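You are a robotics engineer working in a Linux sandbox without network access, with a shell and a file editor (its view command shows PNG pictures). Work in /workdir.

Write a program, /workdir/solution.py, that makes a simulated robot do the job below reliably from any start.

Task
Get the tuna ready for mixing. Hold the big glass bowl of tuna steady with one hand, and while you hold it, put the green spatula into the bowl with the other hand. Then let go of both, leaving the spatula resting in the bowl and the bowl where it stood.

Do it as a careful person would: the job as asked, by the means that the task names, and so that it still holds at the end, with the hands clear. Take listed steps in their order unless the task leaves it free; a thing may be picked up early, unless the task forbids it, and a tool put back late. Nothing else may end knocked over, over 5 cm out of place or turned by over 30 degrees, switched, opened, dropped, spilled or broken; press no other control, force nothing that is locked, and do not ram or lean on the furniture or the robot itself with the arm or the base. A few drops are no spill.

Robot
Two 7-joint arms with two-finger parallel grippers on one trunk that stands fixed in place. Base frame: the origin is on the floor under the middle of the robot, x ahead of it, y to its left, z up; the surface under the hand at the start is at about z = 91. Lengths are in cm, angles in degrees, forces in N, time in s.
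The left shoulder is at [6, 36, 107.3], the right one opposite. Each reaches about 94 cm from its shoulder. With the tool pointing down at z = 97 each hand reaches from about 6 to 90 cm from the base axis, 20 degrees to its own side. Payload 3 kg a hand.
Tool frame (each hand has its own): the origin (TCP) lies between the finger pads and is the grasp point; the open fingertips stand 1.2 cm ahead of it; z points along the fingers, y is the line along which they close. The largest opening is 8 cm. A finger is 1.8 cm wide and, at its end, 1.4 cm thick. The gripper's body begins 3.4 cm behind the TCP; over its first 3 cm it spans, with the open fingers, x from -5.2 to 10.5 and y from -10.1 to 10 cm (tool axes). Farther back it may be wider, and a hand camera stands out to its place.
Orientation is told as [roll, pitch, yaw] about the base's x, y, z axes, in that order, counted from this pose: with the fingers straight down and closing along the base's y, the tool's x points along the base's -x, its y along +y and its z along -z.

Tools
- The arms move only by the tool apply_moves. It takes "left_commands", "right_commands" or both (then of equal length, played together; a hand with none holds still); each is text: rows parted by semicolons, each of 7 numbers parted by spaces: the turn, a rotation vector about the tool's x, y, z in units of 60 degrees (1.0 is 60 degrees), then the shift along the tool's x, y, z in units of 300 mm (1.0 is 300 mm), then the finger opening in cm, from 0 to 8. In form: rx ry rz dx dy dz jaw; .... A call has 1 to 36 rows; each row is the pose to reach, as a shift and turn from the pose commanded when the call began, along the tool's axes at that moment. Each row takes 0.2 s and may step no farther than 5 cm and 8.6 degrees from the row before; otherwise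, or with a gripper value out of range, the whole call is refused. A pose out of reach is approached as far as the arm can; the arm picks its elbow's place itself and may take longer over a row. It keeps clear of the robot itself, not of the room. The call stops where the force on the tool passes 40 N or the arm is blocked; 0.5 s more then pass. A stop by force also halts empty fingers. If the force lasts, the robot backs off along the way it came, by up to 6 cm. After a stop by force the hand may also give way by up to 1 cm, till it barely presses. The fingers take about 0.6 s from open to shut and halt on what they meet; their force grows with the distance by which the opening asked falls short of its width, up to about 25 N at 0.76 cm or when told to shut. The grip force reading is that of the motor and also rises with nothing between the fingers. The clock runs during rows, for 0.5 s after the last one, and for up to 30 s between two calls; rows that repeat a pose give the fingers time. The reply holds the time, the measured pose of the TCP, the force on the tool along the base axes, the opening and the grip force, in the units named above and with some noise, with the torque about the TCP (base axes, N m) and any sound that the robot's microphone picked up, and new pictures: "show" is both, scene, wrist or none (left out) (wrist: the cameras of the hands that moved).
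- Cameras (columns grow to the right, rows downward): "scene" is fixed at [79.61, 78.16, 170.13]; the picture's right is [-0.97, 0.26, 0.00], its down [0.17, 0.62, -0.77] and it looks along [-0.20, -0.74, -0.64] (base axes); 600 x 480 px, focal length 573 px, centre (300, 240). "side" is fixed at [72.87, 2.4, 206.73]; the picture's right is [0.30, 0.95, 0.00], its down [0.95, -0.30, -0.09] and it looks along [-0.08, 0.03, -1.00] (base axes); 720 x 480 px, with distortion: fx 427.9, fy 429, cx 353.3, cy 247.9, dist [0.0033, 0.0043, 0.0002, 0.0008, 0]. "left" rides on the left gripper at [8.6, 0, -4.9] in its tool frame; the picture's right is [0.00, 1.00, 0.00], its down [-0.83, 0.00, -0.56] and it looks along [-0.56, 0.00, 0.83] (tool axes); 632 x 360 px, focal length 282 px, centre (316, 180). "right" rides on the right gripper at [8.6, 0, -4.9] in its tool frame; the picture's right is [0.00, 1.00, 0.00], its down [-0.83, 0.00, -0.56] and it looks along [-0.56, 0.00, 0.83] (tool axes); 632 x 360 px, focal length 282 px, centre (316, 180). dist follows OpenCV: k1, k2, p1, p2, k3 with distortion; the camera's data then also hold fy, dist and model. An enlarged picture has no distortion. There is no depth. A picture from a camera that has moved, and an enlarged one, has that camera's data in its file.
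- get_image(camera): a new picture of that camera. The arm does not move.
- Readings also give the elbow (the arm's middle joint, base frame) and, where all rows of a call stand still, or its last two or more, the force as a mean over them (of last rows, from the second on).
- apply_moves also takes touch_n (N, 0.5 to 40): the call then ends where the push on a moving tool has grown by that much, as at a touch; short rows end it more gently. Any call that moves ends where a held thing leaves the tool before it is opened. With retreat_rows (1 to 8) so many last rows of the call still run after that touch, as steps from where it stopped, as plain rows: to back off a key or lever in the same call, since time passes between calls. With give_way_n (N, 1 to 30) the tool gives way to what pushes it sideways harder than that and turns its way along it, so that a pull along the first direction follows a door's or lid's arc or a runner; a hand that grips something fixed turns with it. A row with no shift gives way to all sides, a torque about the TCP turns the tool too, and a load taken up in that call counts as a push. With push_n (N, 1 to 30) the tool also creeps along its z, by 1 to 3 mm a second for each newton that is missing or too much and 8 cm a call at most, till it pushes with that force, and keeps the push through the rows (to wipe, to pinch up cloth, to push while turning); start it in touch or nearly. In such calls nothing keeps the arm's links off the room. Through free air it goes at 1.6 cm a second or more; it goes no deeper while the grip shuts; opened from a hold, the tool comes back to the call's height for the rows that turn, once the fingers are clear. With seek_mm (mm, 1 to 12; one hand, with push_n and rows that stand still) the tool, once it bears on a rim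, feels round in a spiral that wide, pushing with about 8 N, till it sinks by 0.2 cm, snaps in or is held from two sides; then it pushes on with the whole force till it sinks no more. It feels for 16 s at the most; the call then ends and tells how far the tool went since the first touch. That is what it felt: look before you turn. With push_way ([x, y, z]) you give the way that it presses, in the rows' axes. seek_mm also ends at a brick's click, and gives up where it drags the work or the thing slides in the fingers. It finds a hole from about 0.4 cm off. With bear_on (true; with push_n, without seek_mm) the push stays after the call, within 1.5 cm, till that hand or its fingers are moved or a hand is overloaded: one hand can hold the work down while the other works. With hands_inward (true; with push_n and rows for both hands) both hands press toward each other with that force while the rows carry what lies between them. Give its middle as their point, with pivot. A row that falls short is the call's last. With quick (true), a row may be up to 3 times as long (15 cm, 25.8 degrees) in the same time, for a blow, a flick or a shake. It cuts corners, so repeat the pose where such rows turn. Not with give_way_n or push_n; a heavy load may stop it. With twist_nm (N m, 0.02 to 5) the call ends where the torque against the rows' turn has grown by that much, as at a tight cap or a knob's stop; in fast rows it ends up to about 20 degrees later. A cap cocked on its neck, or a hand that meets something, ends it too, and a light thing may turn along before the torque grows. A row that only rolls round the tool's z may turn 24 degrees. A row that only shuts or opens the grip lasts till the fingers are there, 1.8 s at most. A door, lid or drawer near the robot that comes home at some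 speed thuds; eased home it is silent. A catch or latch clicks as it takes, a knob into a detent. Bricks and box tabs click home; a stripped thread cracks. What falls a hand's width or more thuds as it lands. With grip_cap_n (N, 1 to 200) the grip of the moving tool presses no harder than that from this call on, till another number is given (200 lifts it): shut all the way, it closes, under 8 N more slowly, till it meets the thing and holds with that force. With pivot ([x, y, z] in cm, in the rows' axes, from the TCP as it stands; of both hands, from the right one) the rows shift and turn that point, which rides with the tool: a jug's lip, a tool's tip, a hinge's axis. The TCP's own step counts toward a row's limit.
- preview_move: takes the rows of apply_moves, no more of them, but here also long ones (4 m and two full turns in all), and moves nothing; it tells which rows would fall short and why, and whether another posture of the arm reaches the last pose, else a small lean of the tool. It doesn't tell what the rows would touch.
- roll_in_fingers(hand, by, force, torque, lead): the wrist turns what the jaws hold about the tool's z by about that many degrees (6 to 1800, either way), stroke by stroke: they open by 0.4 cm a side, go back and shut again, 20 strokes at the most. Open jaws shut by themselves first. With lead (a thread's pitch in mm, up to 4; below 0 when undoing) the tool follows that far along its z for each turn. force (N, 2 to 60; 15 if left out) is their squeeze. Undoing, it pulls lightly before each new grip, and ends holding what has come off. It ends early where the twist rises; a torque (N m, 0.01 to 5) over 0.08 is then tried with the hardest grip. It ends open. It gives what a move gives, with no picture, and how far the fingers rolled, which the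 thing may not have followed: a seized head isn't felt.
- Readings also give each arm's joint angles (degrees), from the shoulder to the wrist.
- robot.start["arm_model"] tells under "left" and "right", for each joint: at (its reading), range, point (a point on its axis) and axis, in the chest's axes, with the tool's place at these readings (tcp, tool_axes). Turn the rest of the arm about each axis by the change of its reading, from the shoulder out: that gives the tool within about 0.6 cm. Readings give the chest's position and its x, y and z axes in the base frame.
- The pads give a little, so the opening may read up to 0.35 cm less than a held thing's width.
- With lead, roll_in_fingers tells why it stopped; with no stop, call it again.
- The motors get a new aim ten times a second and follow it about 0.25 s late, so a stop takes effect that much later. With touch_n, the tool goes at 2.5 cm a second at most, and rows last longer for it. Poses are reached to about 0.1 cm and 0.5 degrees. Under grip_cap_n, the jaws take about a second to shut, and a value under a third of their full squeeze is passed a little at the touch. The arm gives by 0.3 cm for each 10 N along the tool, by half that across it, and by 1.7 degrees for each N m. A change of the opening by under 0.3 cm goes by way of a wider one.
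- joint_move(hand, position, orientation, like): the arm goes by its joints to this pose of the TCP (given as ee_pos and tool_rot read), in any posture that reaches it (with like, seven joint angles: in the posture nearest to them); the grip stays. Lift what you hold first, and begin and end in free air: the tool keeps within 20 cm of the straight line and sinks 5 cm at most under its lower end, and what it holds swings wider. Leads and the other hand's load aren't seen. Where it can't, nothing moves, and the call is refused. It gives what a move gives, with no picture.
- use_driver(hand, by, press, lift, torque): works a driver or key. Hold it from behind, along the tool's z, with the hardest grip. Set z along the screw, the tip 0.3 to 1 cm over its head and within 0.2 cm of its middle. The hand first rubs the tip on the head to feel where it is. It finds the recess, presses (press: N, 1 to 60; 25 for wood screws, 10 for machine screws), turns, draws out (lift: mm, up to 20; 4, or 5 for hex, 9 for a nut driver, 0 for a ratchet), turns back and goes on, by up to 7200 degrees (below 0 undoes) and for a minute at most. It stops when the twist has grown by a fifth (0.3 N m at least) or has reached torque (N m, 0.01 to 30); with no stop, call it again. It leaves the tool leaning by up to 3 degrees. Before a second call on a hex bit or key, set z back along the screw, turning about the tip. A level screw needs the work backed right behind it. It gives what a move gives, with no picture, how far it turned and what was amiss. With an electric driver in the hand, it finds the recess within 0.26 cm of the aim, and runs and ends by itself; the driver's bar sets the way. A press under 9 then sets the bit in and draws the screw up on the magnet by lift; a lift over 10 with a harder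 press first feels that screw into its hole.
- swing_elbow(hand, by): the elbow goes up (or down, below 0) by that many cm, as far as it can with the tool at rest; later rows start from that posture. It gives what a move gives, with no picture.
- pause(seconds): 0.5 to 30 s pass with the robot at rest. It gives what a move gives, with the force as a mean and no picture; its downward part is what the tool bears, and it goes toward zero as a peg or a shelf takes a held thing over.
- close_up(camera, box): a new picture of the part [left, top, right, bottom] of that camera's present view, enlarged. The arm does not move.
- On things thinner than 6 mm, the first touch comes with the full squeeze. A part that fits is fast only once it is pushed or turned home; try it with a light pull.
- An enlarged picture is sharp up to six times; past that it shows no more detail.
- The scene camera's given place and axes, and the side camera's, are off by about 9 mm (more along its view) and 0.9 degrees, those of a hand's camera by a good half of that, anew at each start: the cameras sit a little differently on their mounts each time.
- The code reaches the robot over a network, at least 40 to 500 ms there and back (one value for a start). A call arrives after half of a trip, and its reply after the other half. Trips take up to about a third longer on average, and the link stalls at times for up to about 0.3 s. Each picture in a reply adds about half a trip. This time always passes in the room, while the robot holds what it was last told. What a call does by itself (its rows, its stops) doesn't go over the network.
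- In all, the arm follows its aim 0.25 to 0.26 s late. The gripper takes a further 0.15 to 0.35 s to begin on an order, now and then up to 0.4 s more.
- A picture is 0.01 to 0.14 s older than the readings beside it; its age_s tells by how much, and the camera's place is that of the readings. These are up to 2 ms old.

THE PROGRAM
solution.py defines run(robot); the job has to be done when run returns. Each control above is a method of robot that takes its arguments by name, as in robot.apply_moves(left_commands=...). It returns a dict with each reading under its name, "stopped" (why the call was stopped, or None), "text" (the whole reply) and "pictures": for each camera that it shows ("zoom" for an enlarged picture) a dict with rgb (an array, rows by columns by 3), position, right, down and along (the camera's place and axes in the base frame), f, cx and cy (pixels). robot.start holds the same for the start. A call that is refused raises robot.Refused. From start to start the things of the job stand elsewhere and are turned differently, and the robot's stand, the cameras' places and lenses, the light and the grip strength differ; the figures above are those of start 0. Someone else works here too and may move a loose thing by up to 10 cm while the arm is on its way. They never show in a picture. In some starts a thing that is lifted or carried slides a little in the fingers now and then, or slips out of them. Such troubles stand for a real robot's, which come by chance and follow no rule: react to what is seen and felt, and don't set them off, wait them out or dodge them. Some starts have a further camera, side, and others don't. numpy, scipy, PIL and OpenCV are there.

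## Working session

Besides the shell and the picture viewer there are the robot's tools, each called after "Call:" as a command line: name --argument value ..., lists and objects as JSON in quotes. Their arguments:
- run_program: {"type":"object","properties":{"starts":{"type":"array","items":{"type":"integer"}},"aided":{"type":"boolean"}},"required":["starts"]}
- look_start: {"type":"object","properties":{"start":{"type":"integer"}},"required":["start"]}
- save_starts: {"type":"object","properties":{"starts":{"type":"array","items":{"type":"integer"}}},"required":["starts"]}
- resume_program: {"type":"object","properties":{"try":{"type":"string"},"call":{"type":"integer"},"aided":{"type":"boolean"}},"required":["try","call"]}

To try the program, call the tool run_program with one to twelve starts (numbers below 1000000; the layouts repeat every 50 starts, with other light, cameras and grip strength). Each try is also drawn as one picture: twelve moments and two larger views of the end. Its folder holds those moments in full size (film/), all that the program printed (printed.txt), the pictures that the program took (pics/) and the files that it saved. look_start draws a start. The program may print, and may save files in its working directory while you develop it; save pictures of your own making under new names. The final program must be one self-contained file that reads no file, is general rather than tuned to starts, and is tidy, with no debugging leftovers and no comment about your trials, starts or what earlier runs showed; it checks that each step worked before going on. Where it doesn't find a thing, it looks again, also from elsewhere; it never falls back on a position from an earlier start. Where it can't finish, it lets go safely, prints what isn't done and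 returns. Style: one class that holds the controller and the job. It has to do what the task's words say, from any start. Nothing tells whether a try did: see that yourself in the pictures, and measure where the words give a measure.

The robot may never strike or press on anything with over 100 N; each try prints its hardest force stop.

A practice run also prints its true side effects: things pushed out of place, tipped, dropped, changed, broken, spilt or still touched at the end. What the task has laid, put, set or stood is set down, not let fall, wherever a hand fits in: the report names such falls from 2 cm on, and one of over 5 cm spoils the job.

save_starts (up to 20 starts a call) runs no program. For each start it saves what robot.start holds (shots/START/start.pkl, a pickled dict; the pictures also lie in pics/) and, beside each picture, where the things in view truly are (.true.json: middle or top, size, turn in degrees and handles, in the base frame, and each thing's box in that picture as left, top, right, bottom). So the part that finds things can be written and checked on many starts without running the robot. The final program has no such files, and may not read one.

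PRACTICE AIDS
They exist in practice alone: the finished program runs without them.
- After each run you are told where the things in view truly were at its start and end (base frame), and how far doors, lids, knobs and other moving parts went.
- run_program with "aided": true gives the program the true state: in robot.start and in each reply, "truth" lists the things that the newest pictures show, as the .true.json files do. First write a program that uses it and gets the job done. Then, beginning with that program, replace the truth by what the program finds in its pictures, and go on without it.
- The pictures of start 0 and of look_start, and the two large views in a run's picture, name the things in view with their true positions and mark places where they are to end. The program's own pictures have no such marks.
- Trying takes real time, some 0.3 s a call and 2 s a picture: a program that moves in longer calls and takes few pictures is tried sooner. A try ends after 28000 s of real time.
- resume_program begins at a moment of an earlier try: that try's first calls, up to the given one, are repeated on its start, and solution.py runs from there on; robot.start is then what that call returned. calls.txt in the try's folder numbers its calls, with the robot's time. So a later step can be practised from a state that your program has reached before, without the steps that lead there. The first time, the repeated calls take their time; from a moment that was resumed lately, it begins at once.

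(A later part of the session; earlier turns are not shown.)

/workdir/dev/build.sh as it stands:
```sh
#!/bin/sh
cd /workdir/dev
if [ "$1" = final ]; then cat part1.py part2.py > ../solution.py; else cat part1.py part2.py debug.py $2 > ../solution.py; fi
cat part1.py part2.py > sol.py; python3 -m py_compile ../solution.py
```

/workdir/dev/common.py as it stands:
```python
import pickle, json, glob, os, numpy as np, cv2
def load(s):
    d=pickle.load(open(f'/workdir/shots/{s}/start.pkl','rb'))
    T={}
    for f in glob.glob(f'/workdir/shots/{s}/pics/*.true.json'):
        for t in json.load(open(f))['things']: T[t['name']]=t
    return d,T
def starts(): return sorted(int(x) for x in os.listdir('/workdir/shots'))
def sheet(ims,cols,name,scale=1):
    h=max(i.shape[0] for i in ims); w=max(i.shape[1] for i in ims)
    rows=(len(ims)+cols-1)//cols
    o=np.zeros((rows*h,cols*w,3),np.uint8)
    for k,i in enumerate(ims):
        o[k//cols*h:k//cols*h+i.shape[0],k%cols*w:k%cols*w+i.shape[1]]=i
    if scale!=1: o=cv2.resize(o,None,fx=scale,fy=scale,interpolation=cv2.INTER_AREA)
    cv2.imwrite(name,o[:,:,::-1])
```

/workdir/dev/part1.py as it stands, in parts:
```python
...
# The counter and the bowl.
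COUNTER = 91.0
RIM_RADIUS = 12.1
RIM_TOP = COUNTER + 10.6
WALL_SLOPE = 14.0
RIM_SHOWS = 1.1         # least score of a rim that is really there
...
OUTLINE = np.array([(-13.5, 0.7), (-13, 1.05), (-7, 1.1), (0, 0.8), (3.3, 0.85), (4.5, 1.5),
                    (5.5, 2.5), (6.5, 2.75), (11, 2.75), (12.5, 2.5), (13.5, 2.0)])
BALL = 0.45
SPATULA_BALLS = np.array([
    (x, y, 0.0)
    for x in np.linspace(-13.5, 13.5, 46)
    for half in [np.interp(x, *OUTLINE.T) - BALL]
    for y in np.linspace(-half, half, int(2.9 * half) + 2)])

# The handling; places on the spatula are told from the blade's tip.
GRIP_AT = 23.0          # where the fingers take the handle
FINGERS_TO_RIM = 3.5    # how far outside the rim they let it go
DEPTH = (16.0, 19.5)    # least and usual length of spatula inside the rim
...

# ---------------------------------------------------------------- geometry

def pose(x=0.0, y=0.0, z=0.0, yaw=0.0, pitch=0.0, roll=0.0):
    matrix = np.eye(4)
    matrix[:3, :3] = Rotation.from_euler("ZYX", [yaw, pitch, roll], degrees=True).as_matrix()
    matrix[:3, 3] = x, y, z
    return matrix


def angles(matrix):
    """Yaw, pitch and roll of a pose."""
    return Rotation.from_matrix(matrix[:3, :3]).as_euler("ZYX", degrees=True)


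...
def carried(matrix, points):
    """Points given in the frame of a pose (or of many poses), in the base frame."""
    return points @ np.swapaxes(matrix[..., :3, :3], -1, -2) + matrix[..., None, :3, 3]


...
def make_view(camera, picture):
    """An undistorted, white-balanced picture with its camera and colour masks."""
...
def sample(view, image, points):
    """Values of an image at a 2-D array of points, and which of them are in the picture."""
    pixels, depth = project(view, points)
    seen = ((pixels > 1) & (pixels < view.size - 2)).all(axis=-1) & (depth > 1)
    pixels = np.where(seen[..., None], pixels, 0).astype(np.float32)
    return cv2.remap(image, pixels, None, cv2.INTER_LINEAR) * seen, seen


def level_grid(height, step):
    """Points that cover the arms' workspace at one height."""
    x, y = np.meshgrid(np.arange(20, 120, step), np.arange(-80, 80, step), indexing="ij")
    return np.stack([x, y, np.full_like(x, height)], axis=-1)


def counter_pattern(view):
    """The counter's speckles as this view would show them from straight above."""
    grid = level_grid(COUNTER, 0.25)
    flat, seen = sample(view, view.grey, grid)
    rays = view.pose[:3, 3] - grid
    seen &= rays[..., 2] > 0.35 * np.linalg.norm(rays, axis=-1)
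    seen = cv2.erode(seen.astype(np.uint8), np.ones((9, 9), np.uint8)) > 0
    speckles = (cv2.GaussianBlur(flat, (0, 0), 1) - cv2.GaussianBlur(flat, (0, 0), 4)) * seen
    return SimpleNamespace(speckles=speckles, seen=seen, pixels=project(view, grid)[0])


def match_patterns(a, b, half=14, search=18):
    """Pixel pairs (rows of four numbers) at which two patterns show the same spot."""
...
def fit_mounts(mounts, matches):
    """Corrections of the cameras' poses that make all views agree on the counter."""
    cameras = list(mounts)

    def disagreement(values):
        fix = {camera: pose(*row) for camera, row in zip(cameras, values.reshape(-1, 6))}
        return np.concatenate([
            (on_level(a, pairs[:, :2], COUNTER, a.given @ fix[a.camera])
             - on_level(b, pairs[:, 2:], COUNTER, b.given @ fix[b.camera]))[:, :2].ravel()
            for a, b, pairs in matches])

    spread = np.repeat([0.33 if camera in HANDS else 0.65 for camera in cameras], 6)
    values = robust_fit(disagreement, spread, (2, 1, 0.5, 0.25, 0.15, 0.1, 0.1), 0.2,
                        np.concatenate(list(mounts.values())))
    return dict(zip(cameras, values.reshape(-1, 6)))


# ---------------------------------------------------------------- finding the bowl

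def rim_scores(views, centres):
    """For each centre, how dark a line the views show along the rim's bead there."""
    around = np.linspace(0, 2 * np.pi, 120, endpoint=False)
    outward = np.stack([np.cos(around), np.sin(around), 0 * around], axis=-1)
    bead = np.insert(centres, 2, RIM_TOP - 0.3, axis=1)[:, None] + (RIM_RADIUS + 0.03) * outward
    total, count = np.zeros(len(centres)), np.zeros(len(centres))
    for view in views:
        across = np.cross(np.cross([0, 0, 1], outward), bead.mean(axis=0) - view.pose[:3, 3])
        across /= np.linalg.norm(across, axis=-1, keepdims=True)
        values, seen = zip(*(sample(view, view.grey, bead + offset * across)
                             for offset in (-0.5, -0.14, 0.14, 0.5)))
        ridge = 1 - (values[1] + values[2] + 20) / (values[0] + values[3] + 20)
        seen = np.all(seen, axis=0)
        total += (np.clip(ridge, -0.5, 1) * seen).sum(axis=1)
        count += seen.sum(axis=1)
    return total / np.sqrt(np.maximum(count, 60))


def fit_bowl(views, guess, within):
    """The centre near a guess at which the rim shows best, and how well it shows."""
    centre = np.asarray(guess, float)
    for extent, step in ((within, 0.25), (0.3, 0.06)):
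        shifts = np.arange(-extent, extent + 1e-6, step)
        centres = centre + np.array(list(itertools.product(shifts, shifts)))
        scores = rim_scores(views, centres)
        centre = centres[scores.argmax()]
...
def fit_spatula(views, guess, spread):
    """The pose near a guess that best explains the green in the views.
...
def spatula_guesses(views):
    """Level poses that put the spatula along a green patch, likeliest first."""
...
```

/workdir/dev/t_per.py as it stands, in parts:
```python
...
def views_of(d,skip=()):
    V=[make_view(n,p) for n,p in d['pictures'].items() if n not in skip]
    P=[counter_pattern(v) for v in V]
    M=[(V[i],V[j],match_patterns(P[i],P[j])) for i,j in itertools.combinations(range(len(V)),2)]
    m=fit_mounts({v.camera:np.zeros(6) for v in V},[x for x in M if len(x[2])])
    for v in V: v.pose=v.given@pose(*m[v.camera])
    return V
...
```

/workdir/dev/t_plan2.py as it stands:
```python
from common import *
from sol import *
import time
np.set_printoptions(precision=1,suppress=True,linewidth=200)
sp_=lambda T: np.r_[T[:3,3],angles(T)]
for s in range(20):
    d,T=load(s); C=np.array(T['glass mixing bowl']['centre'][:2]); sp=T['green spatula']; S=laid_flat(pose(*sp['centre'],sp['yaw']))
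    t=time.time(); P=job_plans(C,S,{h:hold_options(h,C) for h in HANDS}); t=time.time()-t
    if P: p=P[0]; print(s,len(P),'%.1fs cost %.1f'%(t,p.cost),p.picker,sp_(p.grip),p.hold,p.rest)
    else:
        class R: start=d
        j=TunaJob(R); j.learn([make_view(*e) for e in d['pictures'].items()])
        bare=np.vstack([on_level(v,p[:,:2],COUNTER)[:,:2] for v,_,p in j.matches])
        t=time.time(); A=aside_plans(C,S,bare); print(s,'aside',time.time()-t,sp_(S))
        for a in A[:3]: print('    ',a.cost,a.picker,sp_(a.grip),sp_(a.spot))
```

View /workdir/runs/007_start3/pics/029_left.png

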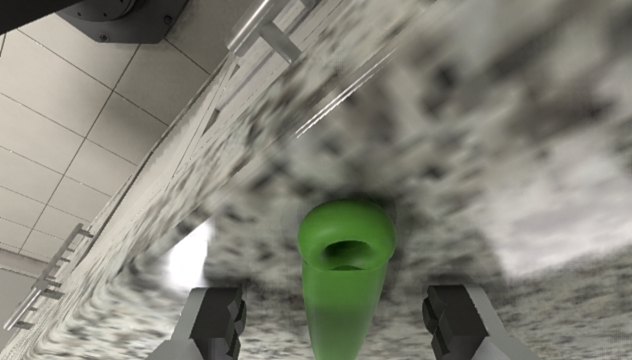

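View /workdir/runs/007_start1/film.png

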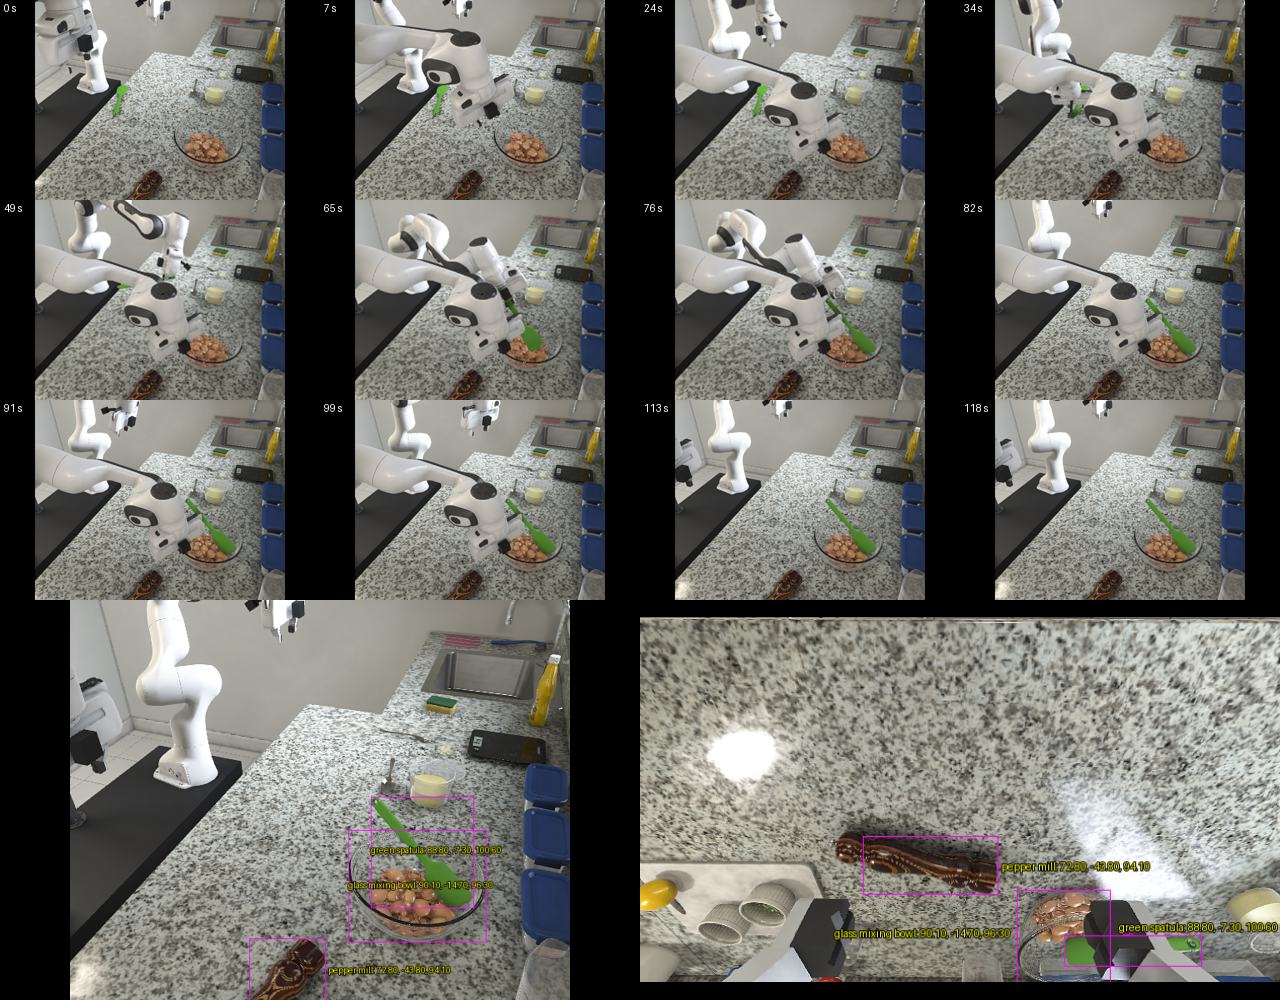

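```bash
cd /workdir/dev && ./build.sh dev && cat > t_tab.py <<'E'
from common import *
for s in range(20):
    d,T=load(s); b=T['glass mixing bowl']['centre']; sp=T['green spatula']
    a=np.radians(sp['yaw']); h=np.array(sp['centre'][:2])-9*np.array([np.cos(a),np.sin(a)])
    print(s,'bowl',b[:2],'spat',sp['centre'][:2],sp['yaw'],'grip',h.round(0),'d %.0f'%np.linalg.norm(h-b[:2]),{k[:6]:(v['centre'][:2]) for k,v in T.items() if k not in('glass mixing bowl','green spatula')}, 'side' in d['pictures'])
E
python3 t_tab.py; python3 t_plan2.py
```

```text
0 bowl [85.8, -8.1] spat [50.7, 21.4] 63.0 grip [47. 13.] d 45 {'pepper': [77.8, -38.8]} True
1 bowl [90.1, -14.8] spat [40.2, 7.1] 109.0 grip [43. -1.] d 49 {'mayonn': [75.0, 32.0]} True
2 bowl [74.3, 3.4] spat [38.2, 19.9] 101.0 grip [40. 11.] d 35 {'mayonn': [70.0, 42.0], 'pepper': [67.8, -33.8], 'tub of': [82.0, 35.0]} True
3 bowl [80.4, -3.8] spat [47.1, 34.6] -42.0 grip [40. 41.] d 60 {'mayonn': [75.0, 42.0], 'tub of': [87.0, 35.0]} True
4 bowl [63.7, -8.1] spat [43.0, 25.4] -166.0 grip [52. 28.] d 38 {'mayonn': [70.0, 37.0]} True
5 bowl [78.7, -2.8] spat [47.8, 3.5] 67.0 grip [44. -5.] d 34 {'mayonn': [75.0, 42.0]} True
6 bowl [80.3, -4.8] spat [37.1, 2.1] -78.0 grip [35. 11.] d 48 {'pepper': [67.8, -33.8], 'head o': [63.6, -47.4], 'grind ': [62.6, -50.6]} True
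7 bowl [84.8, -7.7] spat [55.9, -11.8] -157.0 grip [64. -8.] d 21 {'pepper': [72.8, -43.8], 'head o': [68.6, -57.4], 'grind ': [67.6, -60.6]} True
8 bowl [81.6, 3.7] spat [58.8, 38.9] 126.0 grip [64. 32.] d 33 {} True
9 bowl [86.3, -7.6] spat [45.0, 0.0] 80.0 grip [43. -9.] d 43 {'pepper': [72.8, -38.8], 'mayonn': [75.0, 37.0], 'head o': [68.6, -52.4]} True
10 bowl [76.5, -7.0] spat [35.3, -3.2] 96.0 grip [ 36. -12.] d 41 {'pepper': [67.8, -43.8]} True
11 bowl [82.7, 2.2] spat [37.9, 24.1] -58.0 grip [33. 32.] d 58 {'mayonn': [70.0, 42.0], 'tub of': [82.0, 35.0]} True
12 bowl [84.0, -0.1] spat [49.8, 19.7] 131.0 grip [56. 13.] d 31 {'mayonn': [75.0, 37.0], 'pepper': [72.8, -38.8]} True
13 bowl [76.4, -4.7] spat [46.6, 16.1] 62.0 grip [42.  8.] d 36 {'pepper': [77.8, -43.8]} True
14 bowl [85.5, -5.9] spat [59.2, 35.3] -164.0 grip [68. 38.] d 47 {'pepper': [77.8, -38.8], 'head o': [73.6, -52.4]} True
15 bowl [86.5, 2.3] spat [51.5, 12.2] -166.0 grip [60. 14.] d 29 {'pepper': [72.8, -38.8], 'mayonn': [75.0, 37.0]} True
16 bowl [80.1, -2.4] spat [52.6, 35.3] 134.0 grip [59. 29.] d 38 {} True
17 bowl [89.6, -14.8] spat [50.6, -1.1] 24.0 grip [42. -5.] d 48 {'pepper': [72.8, -43.8], 'head o': [68.6, -57.4], 'grind ': [67.6, -60.6]} True
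18 bowl [79.9, 1.7] spat [52.2, 8.9] -116.0 grip [56. 17.] d 28 {'pepper': [72.8, -38.8], 'mayonn': [75.0, 37.0], 'head o': [68.6, -52.4]} True
19 bowl [90.7, -0.9] spat [53.0, 36.5] 97.0 grip [54. 28.] d 46 {'mayonn': [75.0, 37.0], 'pepper': [72.8, -38.8], 'tub of': [87.0, 30.0]} True
0 16 1.1s cost 0.8 left [ -9.1   0.    1.    0.  -20.    0. ] [-120  180    0] [150.   16.    0.   19.5]
1 6 0.1s cost 7.4 left [ -9.1   0.    1.    0.  -20.    0. ] [-130    0    0] [130.    8.   24.   19.5]
2 24 2.5s cost 0.0 right [ -9.1   0.    1.    0.  -20.    0. ] [80  0  0] [-100.    20.     0.    19.5]
3 10 0.7s cost 1.8 left [ -9.1   0.    0.9   0.  -10.    0. ] [-100    0    0] [130.   20.    0.   19.5]
4 12 1.7s cost 0.0 left [ -9.1   0.    1.    0.  -20.    0. ] [-70   0   0] [100.   20.    0.   19.5]
5 24 2.2s cost 0.0 right [ -9.1   0.    1.    0.  -20.    0. ] [100   0   0] [-100.    20.     0.    19.5]
6 19 1.9s cost 0.3 left [ -9.1   0.    1.    0.  -20.    0. ] [-100    0    0] [110.   20.    0.   19.5]
7 aside 8.594945669174194 [  55.9  -11.8   91.5 -157.     0.     0. ]
     1.5 left [ -5.1   0.    0.8 180.    0.    0. ] [ 55.9 -11.8  91.5 113.    0.    0. ]
     1.5606601717798212 left [ -5.1   0.    0.8 180.    0.    0. ] [ 49.9 -17.8  91.5 173.    0.    0. ]
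     1.6480864914761781 right [ -5.1   0.    0.8 180.    0.    0. ] [ 55.9 -11.8  91.5 -97.    0.    0. ]
8 12 1.1s cost 3.0 left [ -9.1   0.    1.    0.  -20.    0. ] [-110    0    0] [110.   20.    0.   19.5]
9 31 1.0s cost 1.2 right [ -9.1   0.    1.    0.  -20.    0. ] [150   0   0] [-120.    20.     0.    19.5]
10 20 2.2s cost 0.0 right [ -9.1   0.    1.    0.  -20.    0. ] [100   0   0] [-100.    20.     0.    19.5]
11 1 0.6s cost 16.5 right [ -6.6   0.    1.    0.  -20.    0. ] [ 70 180 -20] [-100.    8.    0.   17.]
12 14 1.3s cost 1.4 left [ -9.1   0.    1.    0.  -20.    0. ] [-120    0    0] [120.   20.    0.   19.5]
13 22 2.4s cost 0.0 left [ -9.1   0.    1.    0.  -20.    0. ] [-90   0   0] [100.   20.    0.   19.5]
14 16 0.5s cost 0.4 left [ -9.1   0.    1.    0.  -20.    0. ] [-120  180    0] [150.   20.    0.   19.5]
15 16 0.8s cost 0.0 left [ -9.1   0.    1.    0.  -20.    0. ] [-130    0    0] [130.   20.    0.   19.5]
16 14 1.1s cost 2.8 left [ -9.1   0.    1.    0.  -20.    0. ] [-100    0    0] [110.   20.    0.   19.5]
17 6 0.1s cost 5.4 left [ -9.1   0.    1.    0.  -20.    0. ] [-130    0    0] [130.    8.   24.   19.5]
18 14 1.7s cost 0.0 left [ -9.1   0.    1.    0.  -20.    0. ] [-100    0    0] [100.   20.    0.   19.5]
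19 16 0.4s cost 3.3 left [ -9.1   0.    1.    0.  -20.    0. ] [-140  180   10] [140.   12.    0.   19.5]
```

```bash
cd /workdir/dev && cat > t_bare.py <<'E'
from common import *
from t_per import views_of
from part1 import *
import sys
def bare_maps(V):
    P=[counter_pattern(v) for v in V]
    blur=lambda a: cv2.blur(a,(13,13))
    two=np.zeros(P[0].seen.shape,np.float32)
    for a,b in itertools.combinations(P,2):
        n=blur(a.speckles*b.speckles)/np.sqrt((blur(a.speckles**2)+4)*(blur(b.speckles**2)+4))
        two=np.maximum(two,n*(a.seen&b.seen))
    one=np.max([np.sqrt(blur(p.speckles**2).clip(0))*p.seen for p in P],axis=0)
    return one,two
ims=[]
for s in map(int,sys.argv[1:]):
    d,T=load(s)
    V=views_of(d); g=level_grid(COUNTER,.25)
    side=[v for v in V if v.camera=='side'][0]
    row=[np.dstack([sample(side,side.grey,g)[0]]*3).clip(0,255).astype(np.uint8)]
    for skip in ((),('side',)):
        one,two=bare_maps([v for v in V if v.camera not in skip])
        row.append(np.dstack([(two>0.55)*255,two*255,two*255]).clip(0,255).astype(np.uint8))
    ims+=row
sheet(ims,3,'/workdir/view/bare.png',0.7)
E
python3 t_bare.py 14 11 8 7
```

```text
(no output)
```

View /workdir/view/bare.png

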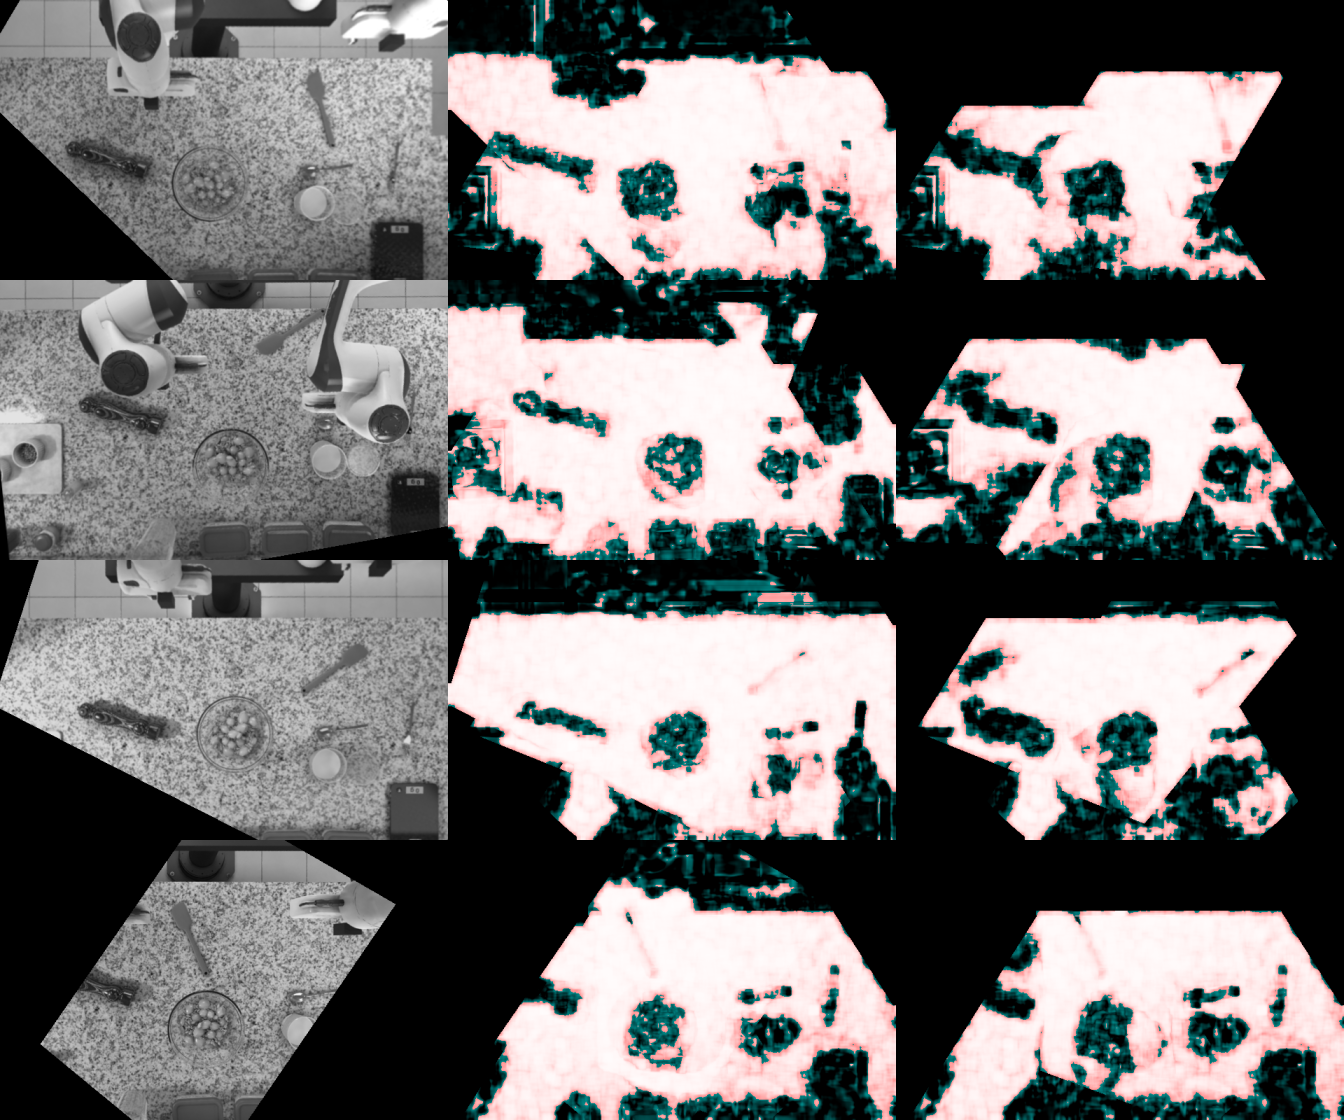

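```bash
cd /workdir/dev && mkdir -p old && cp part1.py old/part1_a.py && cp part2.py old/part2_a.py && cp debug.py old/debug_a.py && python3 - <<'E'
from common import *
z=set();c=set()
for s in starts():
    d,T=load(s); z.add((T['glass mixing bowl']['centre'][2],tuple(T['glass mixing bowl']['size']),T['green spatula']['centre'][2],tuple(T['green spatula']['size']))); c.add((tuple(np.round(d['chest position'],0)),tuple(d['pictures'])))
print(z);print(c)
E
cat /workdir/runs/007_start2/printed.txt | cut -c1-250 | head -24; ls /workdir/runs/007_start1/pics | tail -24
```

```text
{(96.3, (24.9, 24.9, 10.6), 91.5, (27.9, 5.6, 1.1))}
{((np.float64(-0.0), np.float64(0.0), np.float64(107.0)), ('scene', 'right', 'left', 'side'))}
[0 0s] survey bowl [74.06  3.56] ([74.3, 3.4, 96.3], 11.0, 0) spat [38.26 20.18 91.55 99.97  0.    0.  ] ([38.2, 19.9, 91.5], 101.0, 0)
   preview every row is in reach
[1 0s] plan (0.0, 'right', array([ -9.05,   0.  ,   1.04,   0.  , -20.  ,   0.  ]), array([80,  0,  0]), array([-100. ,   20. ,    0. ,   19.5]))
[7 13s] bowl [74.25  3.44] 3.4 ([74.3, 3.4, 96.3], 11.0, 0)
[11 16s] bowl [74.25  3.44] 2.7 ([74.3, 3.4, 96.3], 11.0, 0)
[15 19s] bowl [74.25  3.38] 2.5 ([74.3, 3.4, 96.3], 11.0, 0)
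[17 25s] jaws 0 left [ 76.37  15.16 100.96 169.3    0.3   14.4 ] w 0.47 20.8 F [-1.3, 1.5, -0.4] M [-0.05, -0.15, -0.33] [7.4, 36.8, 8.1, 75.5, 10.4, 67.2, -180.9]
[21 29s] spat [ 38.32  19.8   91.55 100.8    0.     0.  ] ([38.2, 19.9, 91.5], 101.0, 0)
[23 32s] spat [ 38.34  19.64  91.55 100.86   0.     0.  ] ([38.2, 19.9, 91.5], 101.0, 0)
[27 38s] spat [ 38.48  19.61  91.55 100.1    0.     0.  ] ([38.2, 19.9, 91.5], 101.0, 0)
[28 40s] jaws 0 right [ 40.08  10.74  92.63 100.6  -20.1    0.  ] w 2.18 34.2 F [-0.9, 0.3, -0.5] M [-0.03, 0.04, 0.01] [38.2, 13.1, 14.6, 129.4, 26.6, 26.8, -71.2]
[30 42s] grip [ -8.97   0.15   1.03  -0.55 -21.69  -0.18] spat [ 38.37  19.53  93.84 101.18   1.69   0.09] ([38.1, 19.9, 94.0], 102.0, 1)
   call 31 t 44.1 ['stopped in row 8 (right hand): the held thing left the tool; the commanded pose is now the measured one']
Starting over: the spatula has slipped out of the fingers
[39 54s] survey bowl [74.25  3.38] ([74.3, 3.4, 96.3], 11.0, 0) spat [38.96 17.66 91.55 68.77  0.    0.  ] ([39.1, 18.3, 91.5], 69.0, 0)
   preview every row is in reach
[40 54s] plan (0.0, 'right', array([ -9.05,   0.  ,   1.04,   0.  , -20.  ,   0.  ]), array([80,  0,  0]), array([-100. ,   20. ,    0. ,   19.5]))
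[44 58s] spat [39.01 17.79 91.55 69.02  0.    0.  ] ([39.1, 18.3, 91.5], 69.0, 0)
[46 61s] spat [39.08 18.04 91.55 69.26  0.    0.  ] ([39.1, 18.3, 91.5], 69.0, 0)
[50 67s] spat [39.13 18.08 91.55 69.    0.    0.  ] ([39.1, 18.3, 91.5], 69.0, 0)
[51 70s] jaws 0 right [ 35.93   9.61  92.64  69.3  -20.     0.2 ] w 2.13 33.5 F [0.1, -1.0, 0.3] M [-0.01, -0.04, 0.02] [29.2, 8.2, 27.2, 141.0, 5.1, 12.4, -18.6]
[53 71s] grip [ -8.97   0.12   1.04  -0.57 -21.4   -0.03] spat [39.1  17.92 93.84 69.95  1.59  0.23] ([39.1, 18.3, 94.0], 70.0, 1)
[55 74s] grip [ -8.99   0.14   1.01  -0.81 -21.35   0.11] spat [ 39.04  17.82 104.33  69.63   1.25  -0.18] ([39.0, 18.1, 104.4], 70.0, 0)
[60 79s] grip [ -9.32   0.08   1.32  -0.68 -27.5    0.91] spat [ 69.82 -22.39 108.37  78.89  26.11  -1.34] ([69.8, -22.1, 108.6], 79.0, 26)
075_scene.json
075_scene.png
076_side.json
076_side.png
081_left.json
081_left.png
082_scene.json
082_scene.png
083_side.json
083_side.png
091_scene.json
091_scene.png
092_right.json
092_right.png
093_left.json
093_left.png
094_side.json
094_side.png
097_left.json
097_left.png
098_scene.json
098_scene.png
099_side.json
099_side.png
```

```bash
cd /workdir/dev && python3 - <<'E'
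p=open('part1.py').read()
p=p.replace('''                    (5.5, 2.5), (6.5, 2.75), (11, 2.75), (12.5, 2.5), (13.5, 2.0)])
BALL = 0.45''','''                    (5.5, 2.5), (6.5, 2.75), (11, 2.75), (12.5, 2.5), (13.5, 2.0)])
BALL = 0.45''')
old=p[p.index("\n\n# The handling;"):p.index("\n\n# ---------------------------------------------------------------- geometry")]
new='''
# Grips on the spatula, with what they cost: the distance from the blade's tip, and
# the hand's tilt toward the handle's end with its turn about itself.
GRIP_PLACES = {23: 0, 20.5: 2.5, 25.5: 4, 16: 0, 12: 1}
GRIP_TILTS = {(20, 0): 0, (10, 0): 0.6, (0, 0): 1.2, (-15, 0): 3,
              (20, 180): 1.2, (35, 180): 2, (5, 180): 2, (-15, 180): 4}
DETOUR_COST = 20        # of a grip that serves only to lay the spatula aside

FINGERS_TO_RIM = 3.5    # how far outside the rim the fingers let the handle go
DEPTH = (16.0, 19.5)    # least and usual length of spatula inside the rim
CARRY_HEIGHT = 13.0     # over the counter, to pass above all that stands on it
OPEN = 6.0
ATTEMPTS = 10
'''
p=p.replace(old,new)
p=p.replace('''    return dict(zip(cameras, values.reshape(-1, 6)))

''','''    return dict(zip(cameras, values.reshape(-1, 6)))


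def counter_map(views, spatula):
    """Maps of the distance to the things on the counter, and to the end of its bare part.

    The counter is bare where two views show the same speckles, or the spatula.
    """
    patterns = [counter_pattern(view) for view in views]
    bare, compared = np.zeros((2, *patterns[0].seen.shape), bool)
    for a, b in itertools.combinations(patterns, 2):
        both, first, second = (cv2.blur(x.speckles * y.speckles, (13, 13))
                               for x, y in ((a, b), (a, a), (b, b)))
        compared |= a.seen & b.seen
        bare |= a.seen & b.seen & (both > 0.7 * np.sqrt((first + 4) * (second + 4)))
    grid = level_grid(COUNTER, MAP_STEP)
    for centre in carried(spatula, SPATULA_BALLS[::6]):
        bare |= np.linalg.norm(grid - centre, axis=-1) < 3
    bare = cv2.medianBlur(bare.astype(np.uint8), 11) > 0
    things = compared & ~bare & np.maximum.accumulate(bare, axis=0)
    to_things, to_end = (MAP_STEP * cv2.distanceTransform(free.astype(np.uint8), cv2.DIST_L2, 5)
                         for free in (~things, bare))
    return SimpleNamespace(to_things=to_things, to_end=to_end)


def read_map(values, points):
    cells = np.clip((points[..., :2] - WORKSPACE[0]) / MAP_STEP, 0, np.array(values.shape) - 1).astype(int)
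    return values[cells[..., 0], cells[..., 1]]

''')
p=p.replace('''    x, y = np.meshgrid(np.arange(20, 120, step), np.arange(-80, 80, step), indexing="ij")''','''    x, y = np.meshgrid(*(np.arange(*ends, step) for ends in WORKSPACE.T), indexing="ij")''')
p=p.replace("level_grid(COUNTER, 0.25)","level_grid(COUNTER, MAP_STEP)")
p=p.replace('''COUNTER = 91.0
''','''COUNTER = 91.0
WORKSPACE = np.array([(20.0, -80.0), (120.0, 80.0)])
MAP_STEP = 0.25
''')
open('part1.py','w').write(p)
E
cat > t_roll.py <<'E'
from common import *
from part1 import *
from PIL import Image
import sys,time
np.set_printoptions(precision=2,suppress=True,linewidth=200)
sp_=lambda T: np.r_[T[:3,3],angles(T)]
def pic(f):
    j=json.load(open(f[:-4]+'.json')); j['rgb']=np.array(Image.open(f).convert('RGB')); return j
def run_views(run,nums):
    fs=sorted(glob.glob(f'/workdir/runs/{run}/pics/*.png'))
    cam=lambda f: os.path.basename(f)[4:-4]
    V0=[make_view(cam(f),pic(f)) for f in fs if os.path.basename(f).startswith('000')]
    V=[make_view(cam(f),pic(f)) for f in fs if int(os.path.basename(f)[:3]) in nums]
    A=V0+V; P=[counter_pattern(v) for v in A]
    M=[(A[i],A[j],match_patterns(P[i],P[j])) for i,j in itertools.combinations(range(len(A)),2) if A[i].camera!=A[j].camera]
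    m=fit_mounts({v.camera:np.zeros(6) for v in V0},[x for x in M if len(x[2])])
    for v in A: v.pose=v.given@pose(*m[v.camera])
    return V
if __name__=='__main__':
    print(json.load(open('/workdir/runs/007_start1/pics/091_scene.json')))
    V=run_views('007_start1',range(91,95))
    print([(v.camera,len(v.outlines)) for v in V])
    for g in spatula_guesses(V)[:6]:
        for roll in (0,70,-70):
            f=fit_spatula(V,g@pose(roll=roll),(5,5,3,20,15,30)); print(sp_(g),roll,sp_(f.pose),f.sure,f.views,round(f.support,2),round(f.agreed,2),round(f.shown,2))
E
python3 t_roll.py
```

```text
{'position': [95.38, -77.87, 162.08], 'right': [0.936, 0.3519, 0.0], 'down': [0.2045, -0.544, -0.8138], 'along': [-0.2864, 0.7618, -0.5811], 'f': 563.1, 'cx': 300.0, 'cy': 240.0, 'age_s': 0.126}
[('scene', 1), ('right', 2), ('left', 1), ('side', 2)]
[ 88.97  -5.82  96.55 -35.29   0.     0.  ] 0 [ 88.6   -6.48  99.72 -35.79  13.97  41.28] False 3 1.84 0.86 0.98
[ 88.97  -5.82  96.55 -35.29   0.     0.  ] 70 [ 88.6   -6.59 100.19 -34.38  17.05  59.94] True 3 2.39 0.9 1.0
[ 88.97  -5.82  96.55 -35.29   0.     0.  ] -70 [  88.7    -6.71  100.26  -33.04   19.3  -106.13] True 3 2.5 0.93 1.0
[ 89.85  -9.04 101.55 -47.73   0.     0.  ] 0 [ 89.56  -7.89 100.71 -36.23  16.01  14.08] False 3 1.78 0.86 0.93
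[ 89.85  -9.04 101.55 -47.73   0.     0.  ] 70 [ 89.73  -7.98 100.67 -36.25  15.73  42.9 ] False 2 1.69 0.84 0.92
[ 89.85  -9.04 101.55 -47.73   0.     0.  ] -70 [  89.74   -7.8   100.72  -34.23   16.27 -101.46] False 1 1.59 0.77 0.78
[ 90.12  -4.22  96.55 -47.73   0.     0.  ] 0 [ 88.74  -6.4   99.88 -37.33  15.12  44.94] True 3 1.95 0.88 0.99
[ 90.12  -4.22  96.55 -47.73   0.     0.  ] 70 [ 88.65  -6.58 100.2  -35.21  17.53  55.13] True 3 2.3 0.88 1.0
[ 90.12  -4.22  96.55 -47.73   0.     0.  ] -70 [  88.45   -6.61  100.43  -33.51   19.53 -104.83] True 3 2.36 0.89 1.0
[ 90.41  -8.06 101.55 144.71   0.     0.  ] 0 [ 90.02  -7.58 100.81 146.59 -14.01  13.02] False 2 1.02 0.67 0.62
[ 90.41  -8.06 101.55 144.71   0.     0.  ] 70 [ 89.83  -7.39 100.69 147.11 -12.18  71.52] False 1 1.18 0.66 0.37
[ 90.41  -8.06 101.55 144.71   0.     0.  ] -70 [ 89.94  -7.46 100.64 147.26 -12.39 -87.72] False 0 1.04 0.66 0.0
[ 85.87  -4.66 101.55 -47.73   0.     0.  ] 0 [ 86.31  -5.47 101.71 -36.84  16.22  18.59] False 3 1.54 0.81 0.88
[ 85.87  -4.66 101.55 -47.73   0.     0.  ] 70 [ 86.26  -5.47 101.78 -37.05  15.84  42.35] False 3 1.54 0.82 0.9
[ 85.87  -4.66 101.55 -47.73   0.     0.  ] -70 [ 86.76  -5.72 101.78 -34.3   15.85 -99.53] False 1 1.63 0.78 0.88
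[ 86.57  -5.34 101.55 -35.29   0.     0.  ] 0 [ 87.1   -5.91 101.62 -34.56  16.13   5.8 ] False 3 1.58 0.81 0.9
[ 86.57  -5.34 101.55 -35.29   0.     0.  ] 70 [ 87.14  -5.87 101.56 -34.3   15.76  60.77] False 2 1.63 0.76 0.92
[ 86.57  -5.34 101.55 -35.29   0.     0.  ] -70 [ 87.06  -5.88 101.81 -33.56  15.7  -76.81] False 1 1.27 0.67 0.42
```

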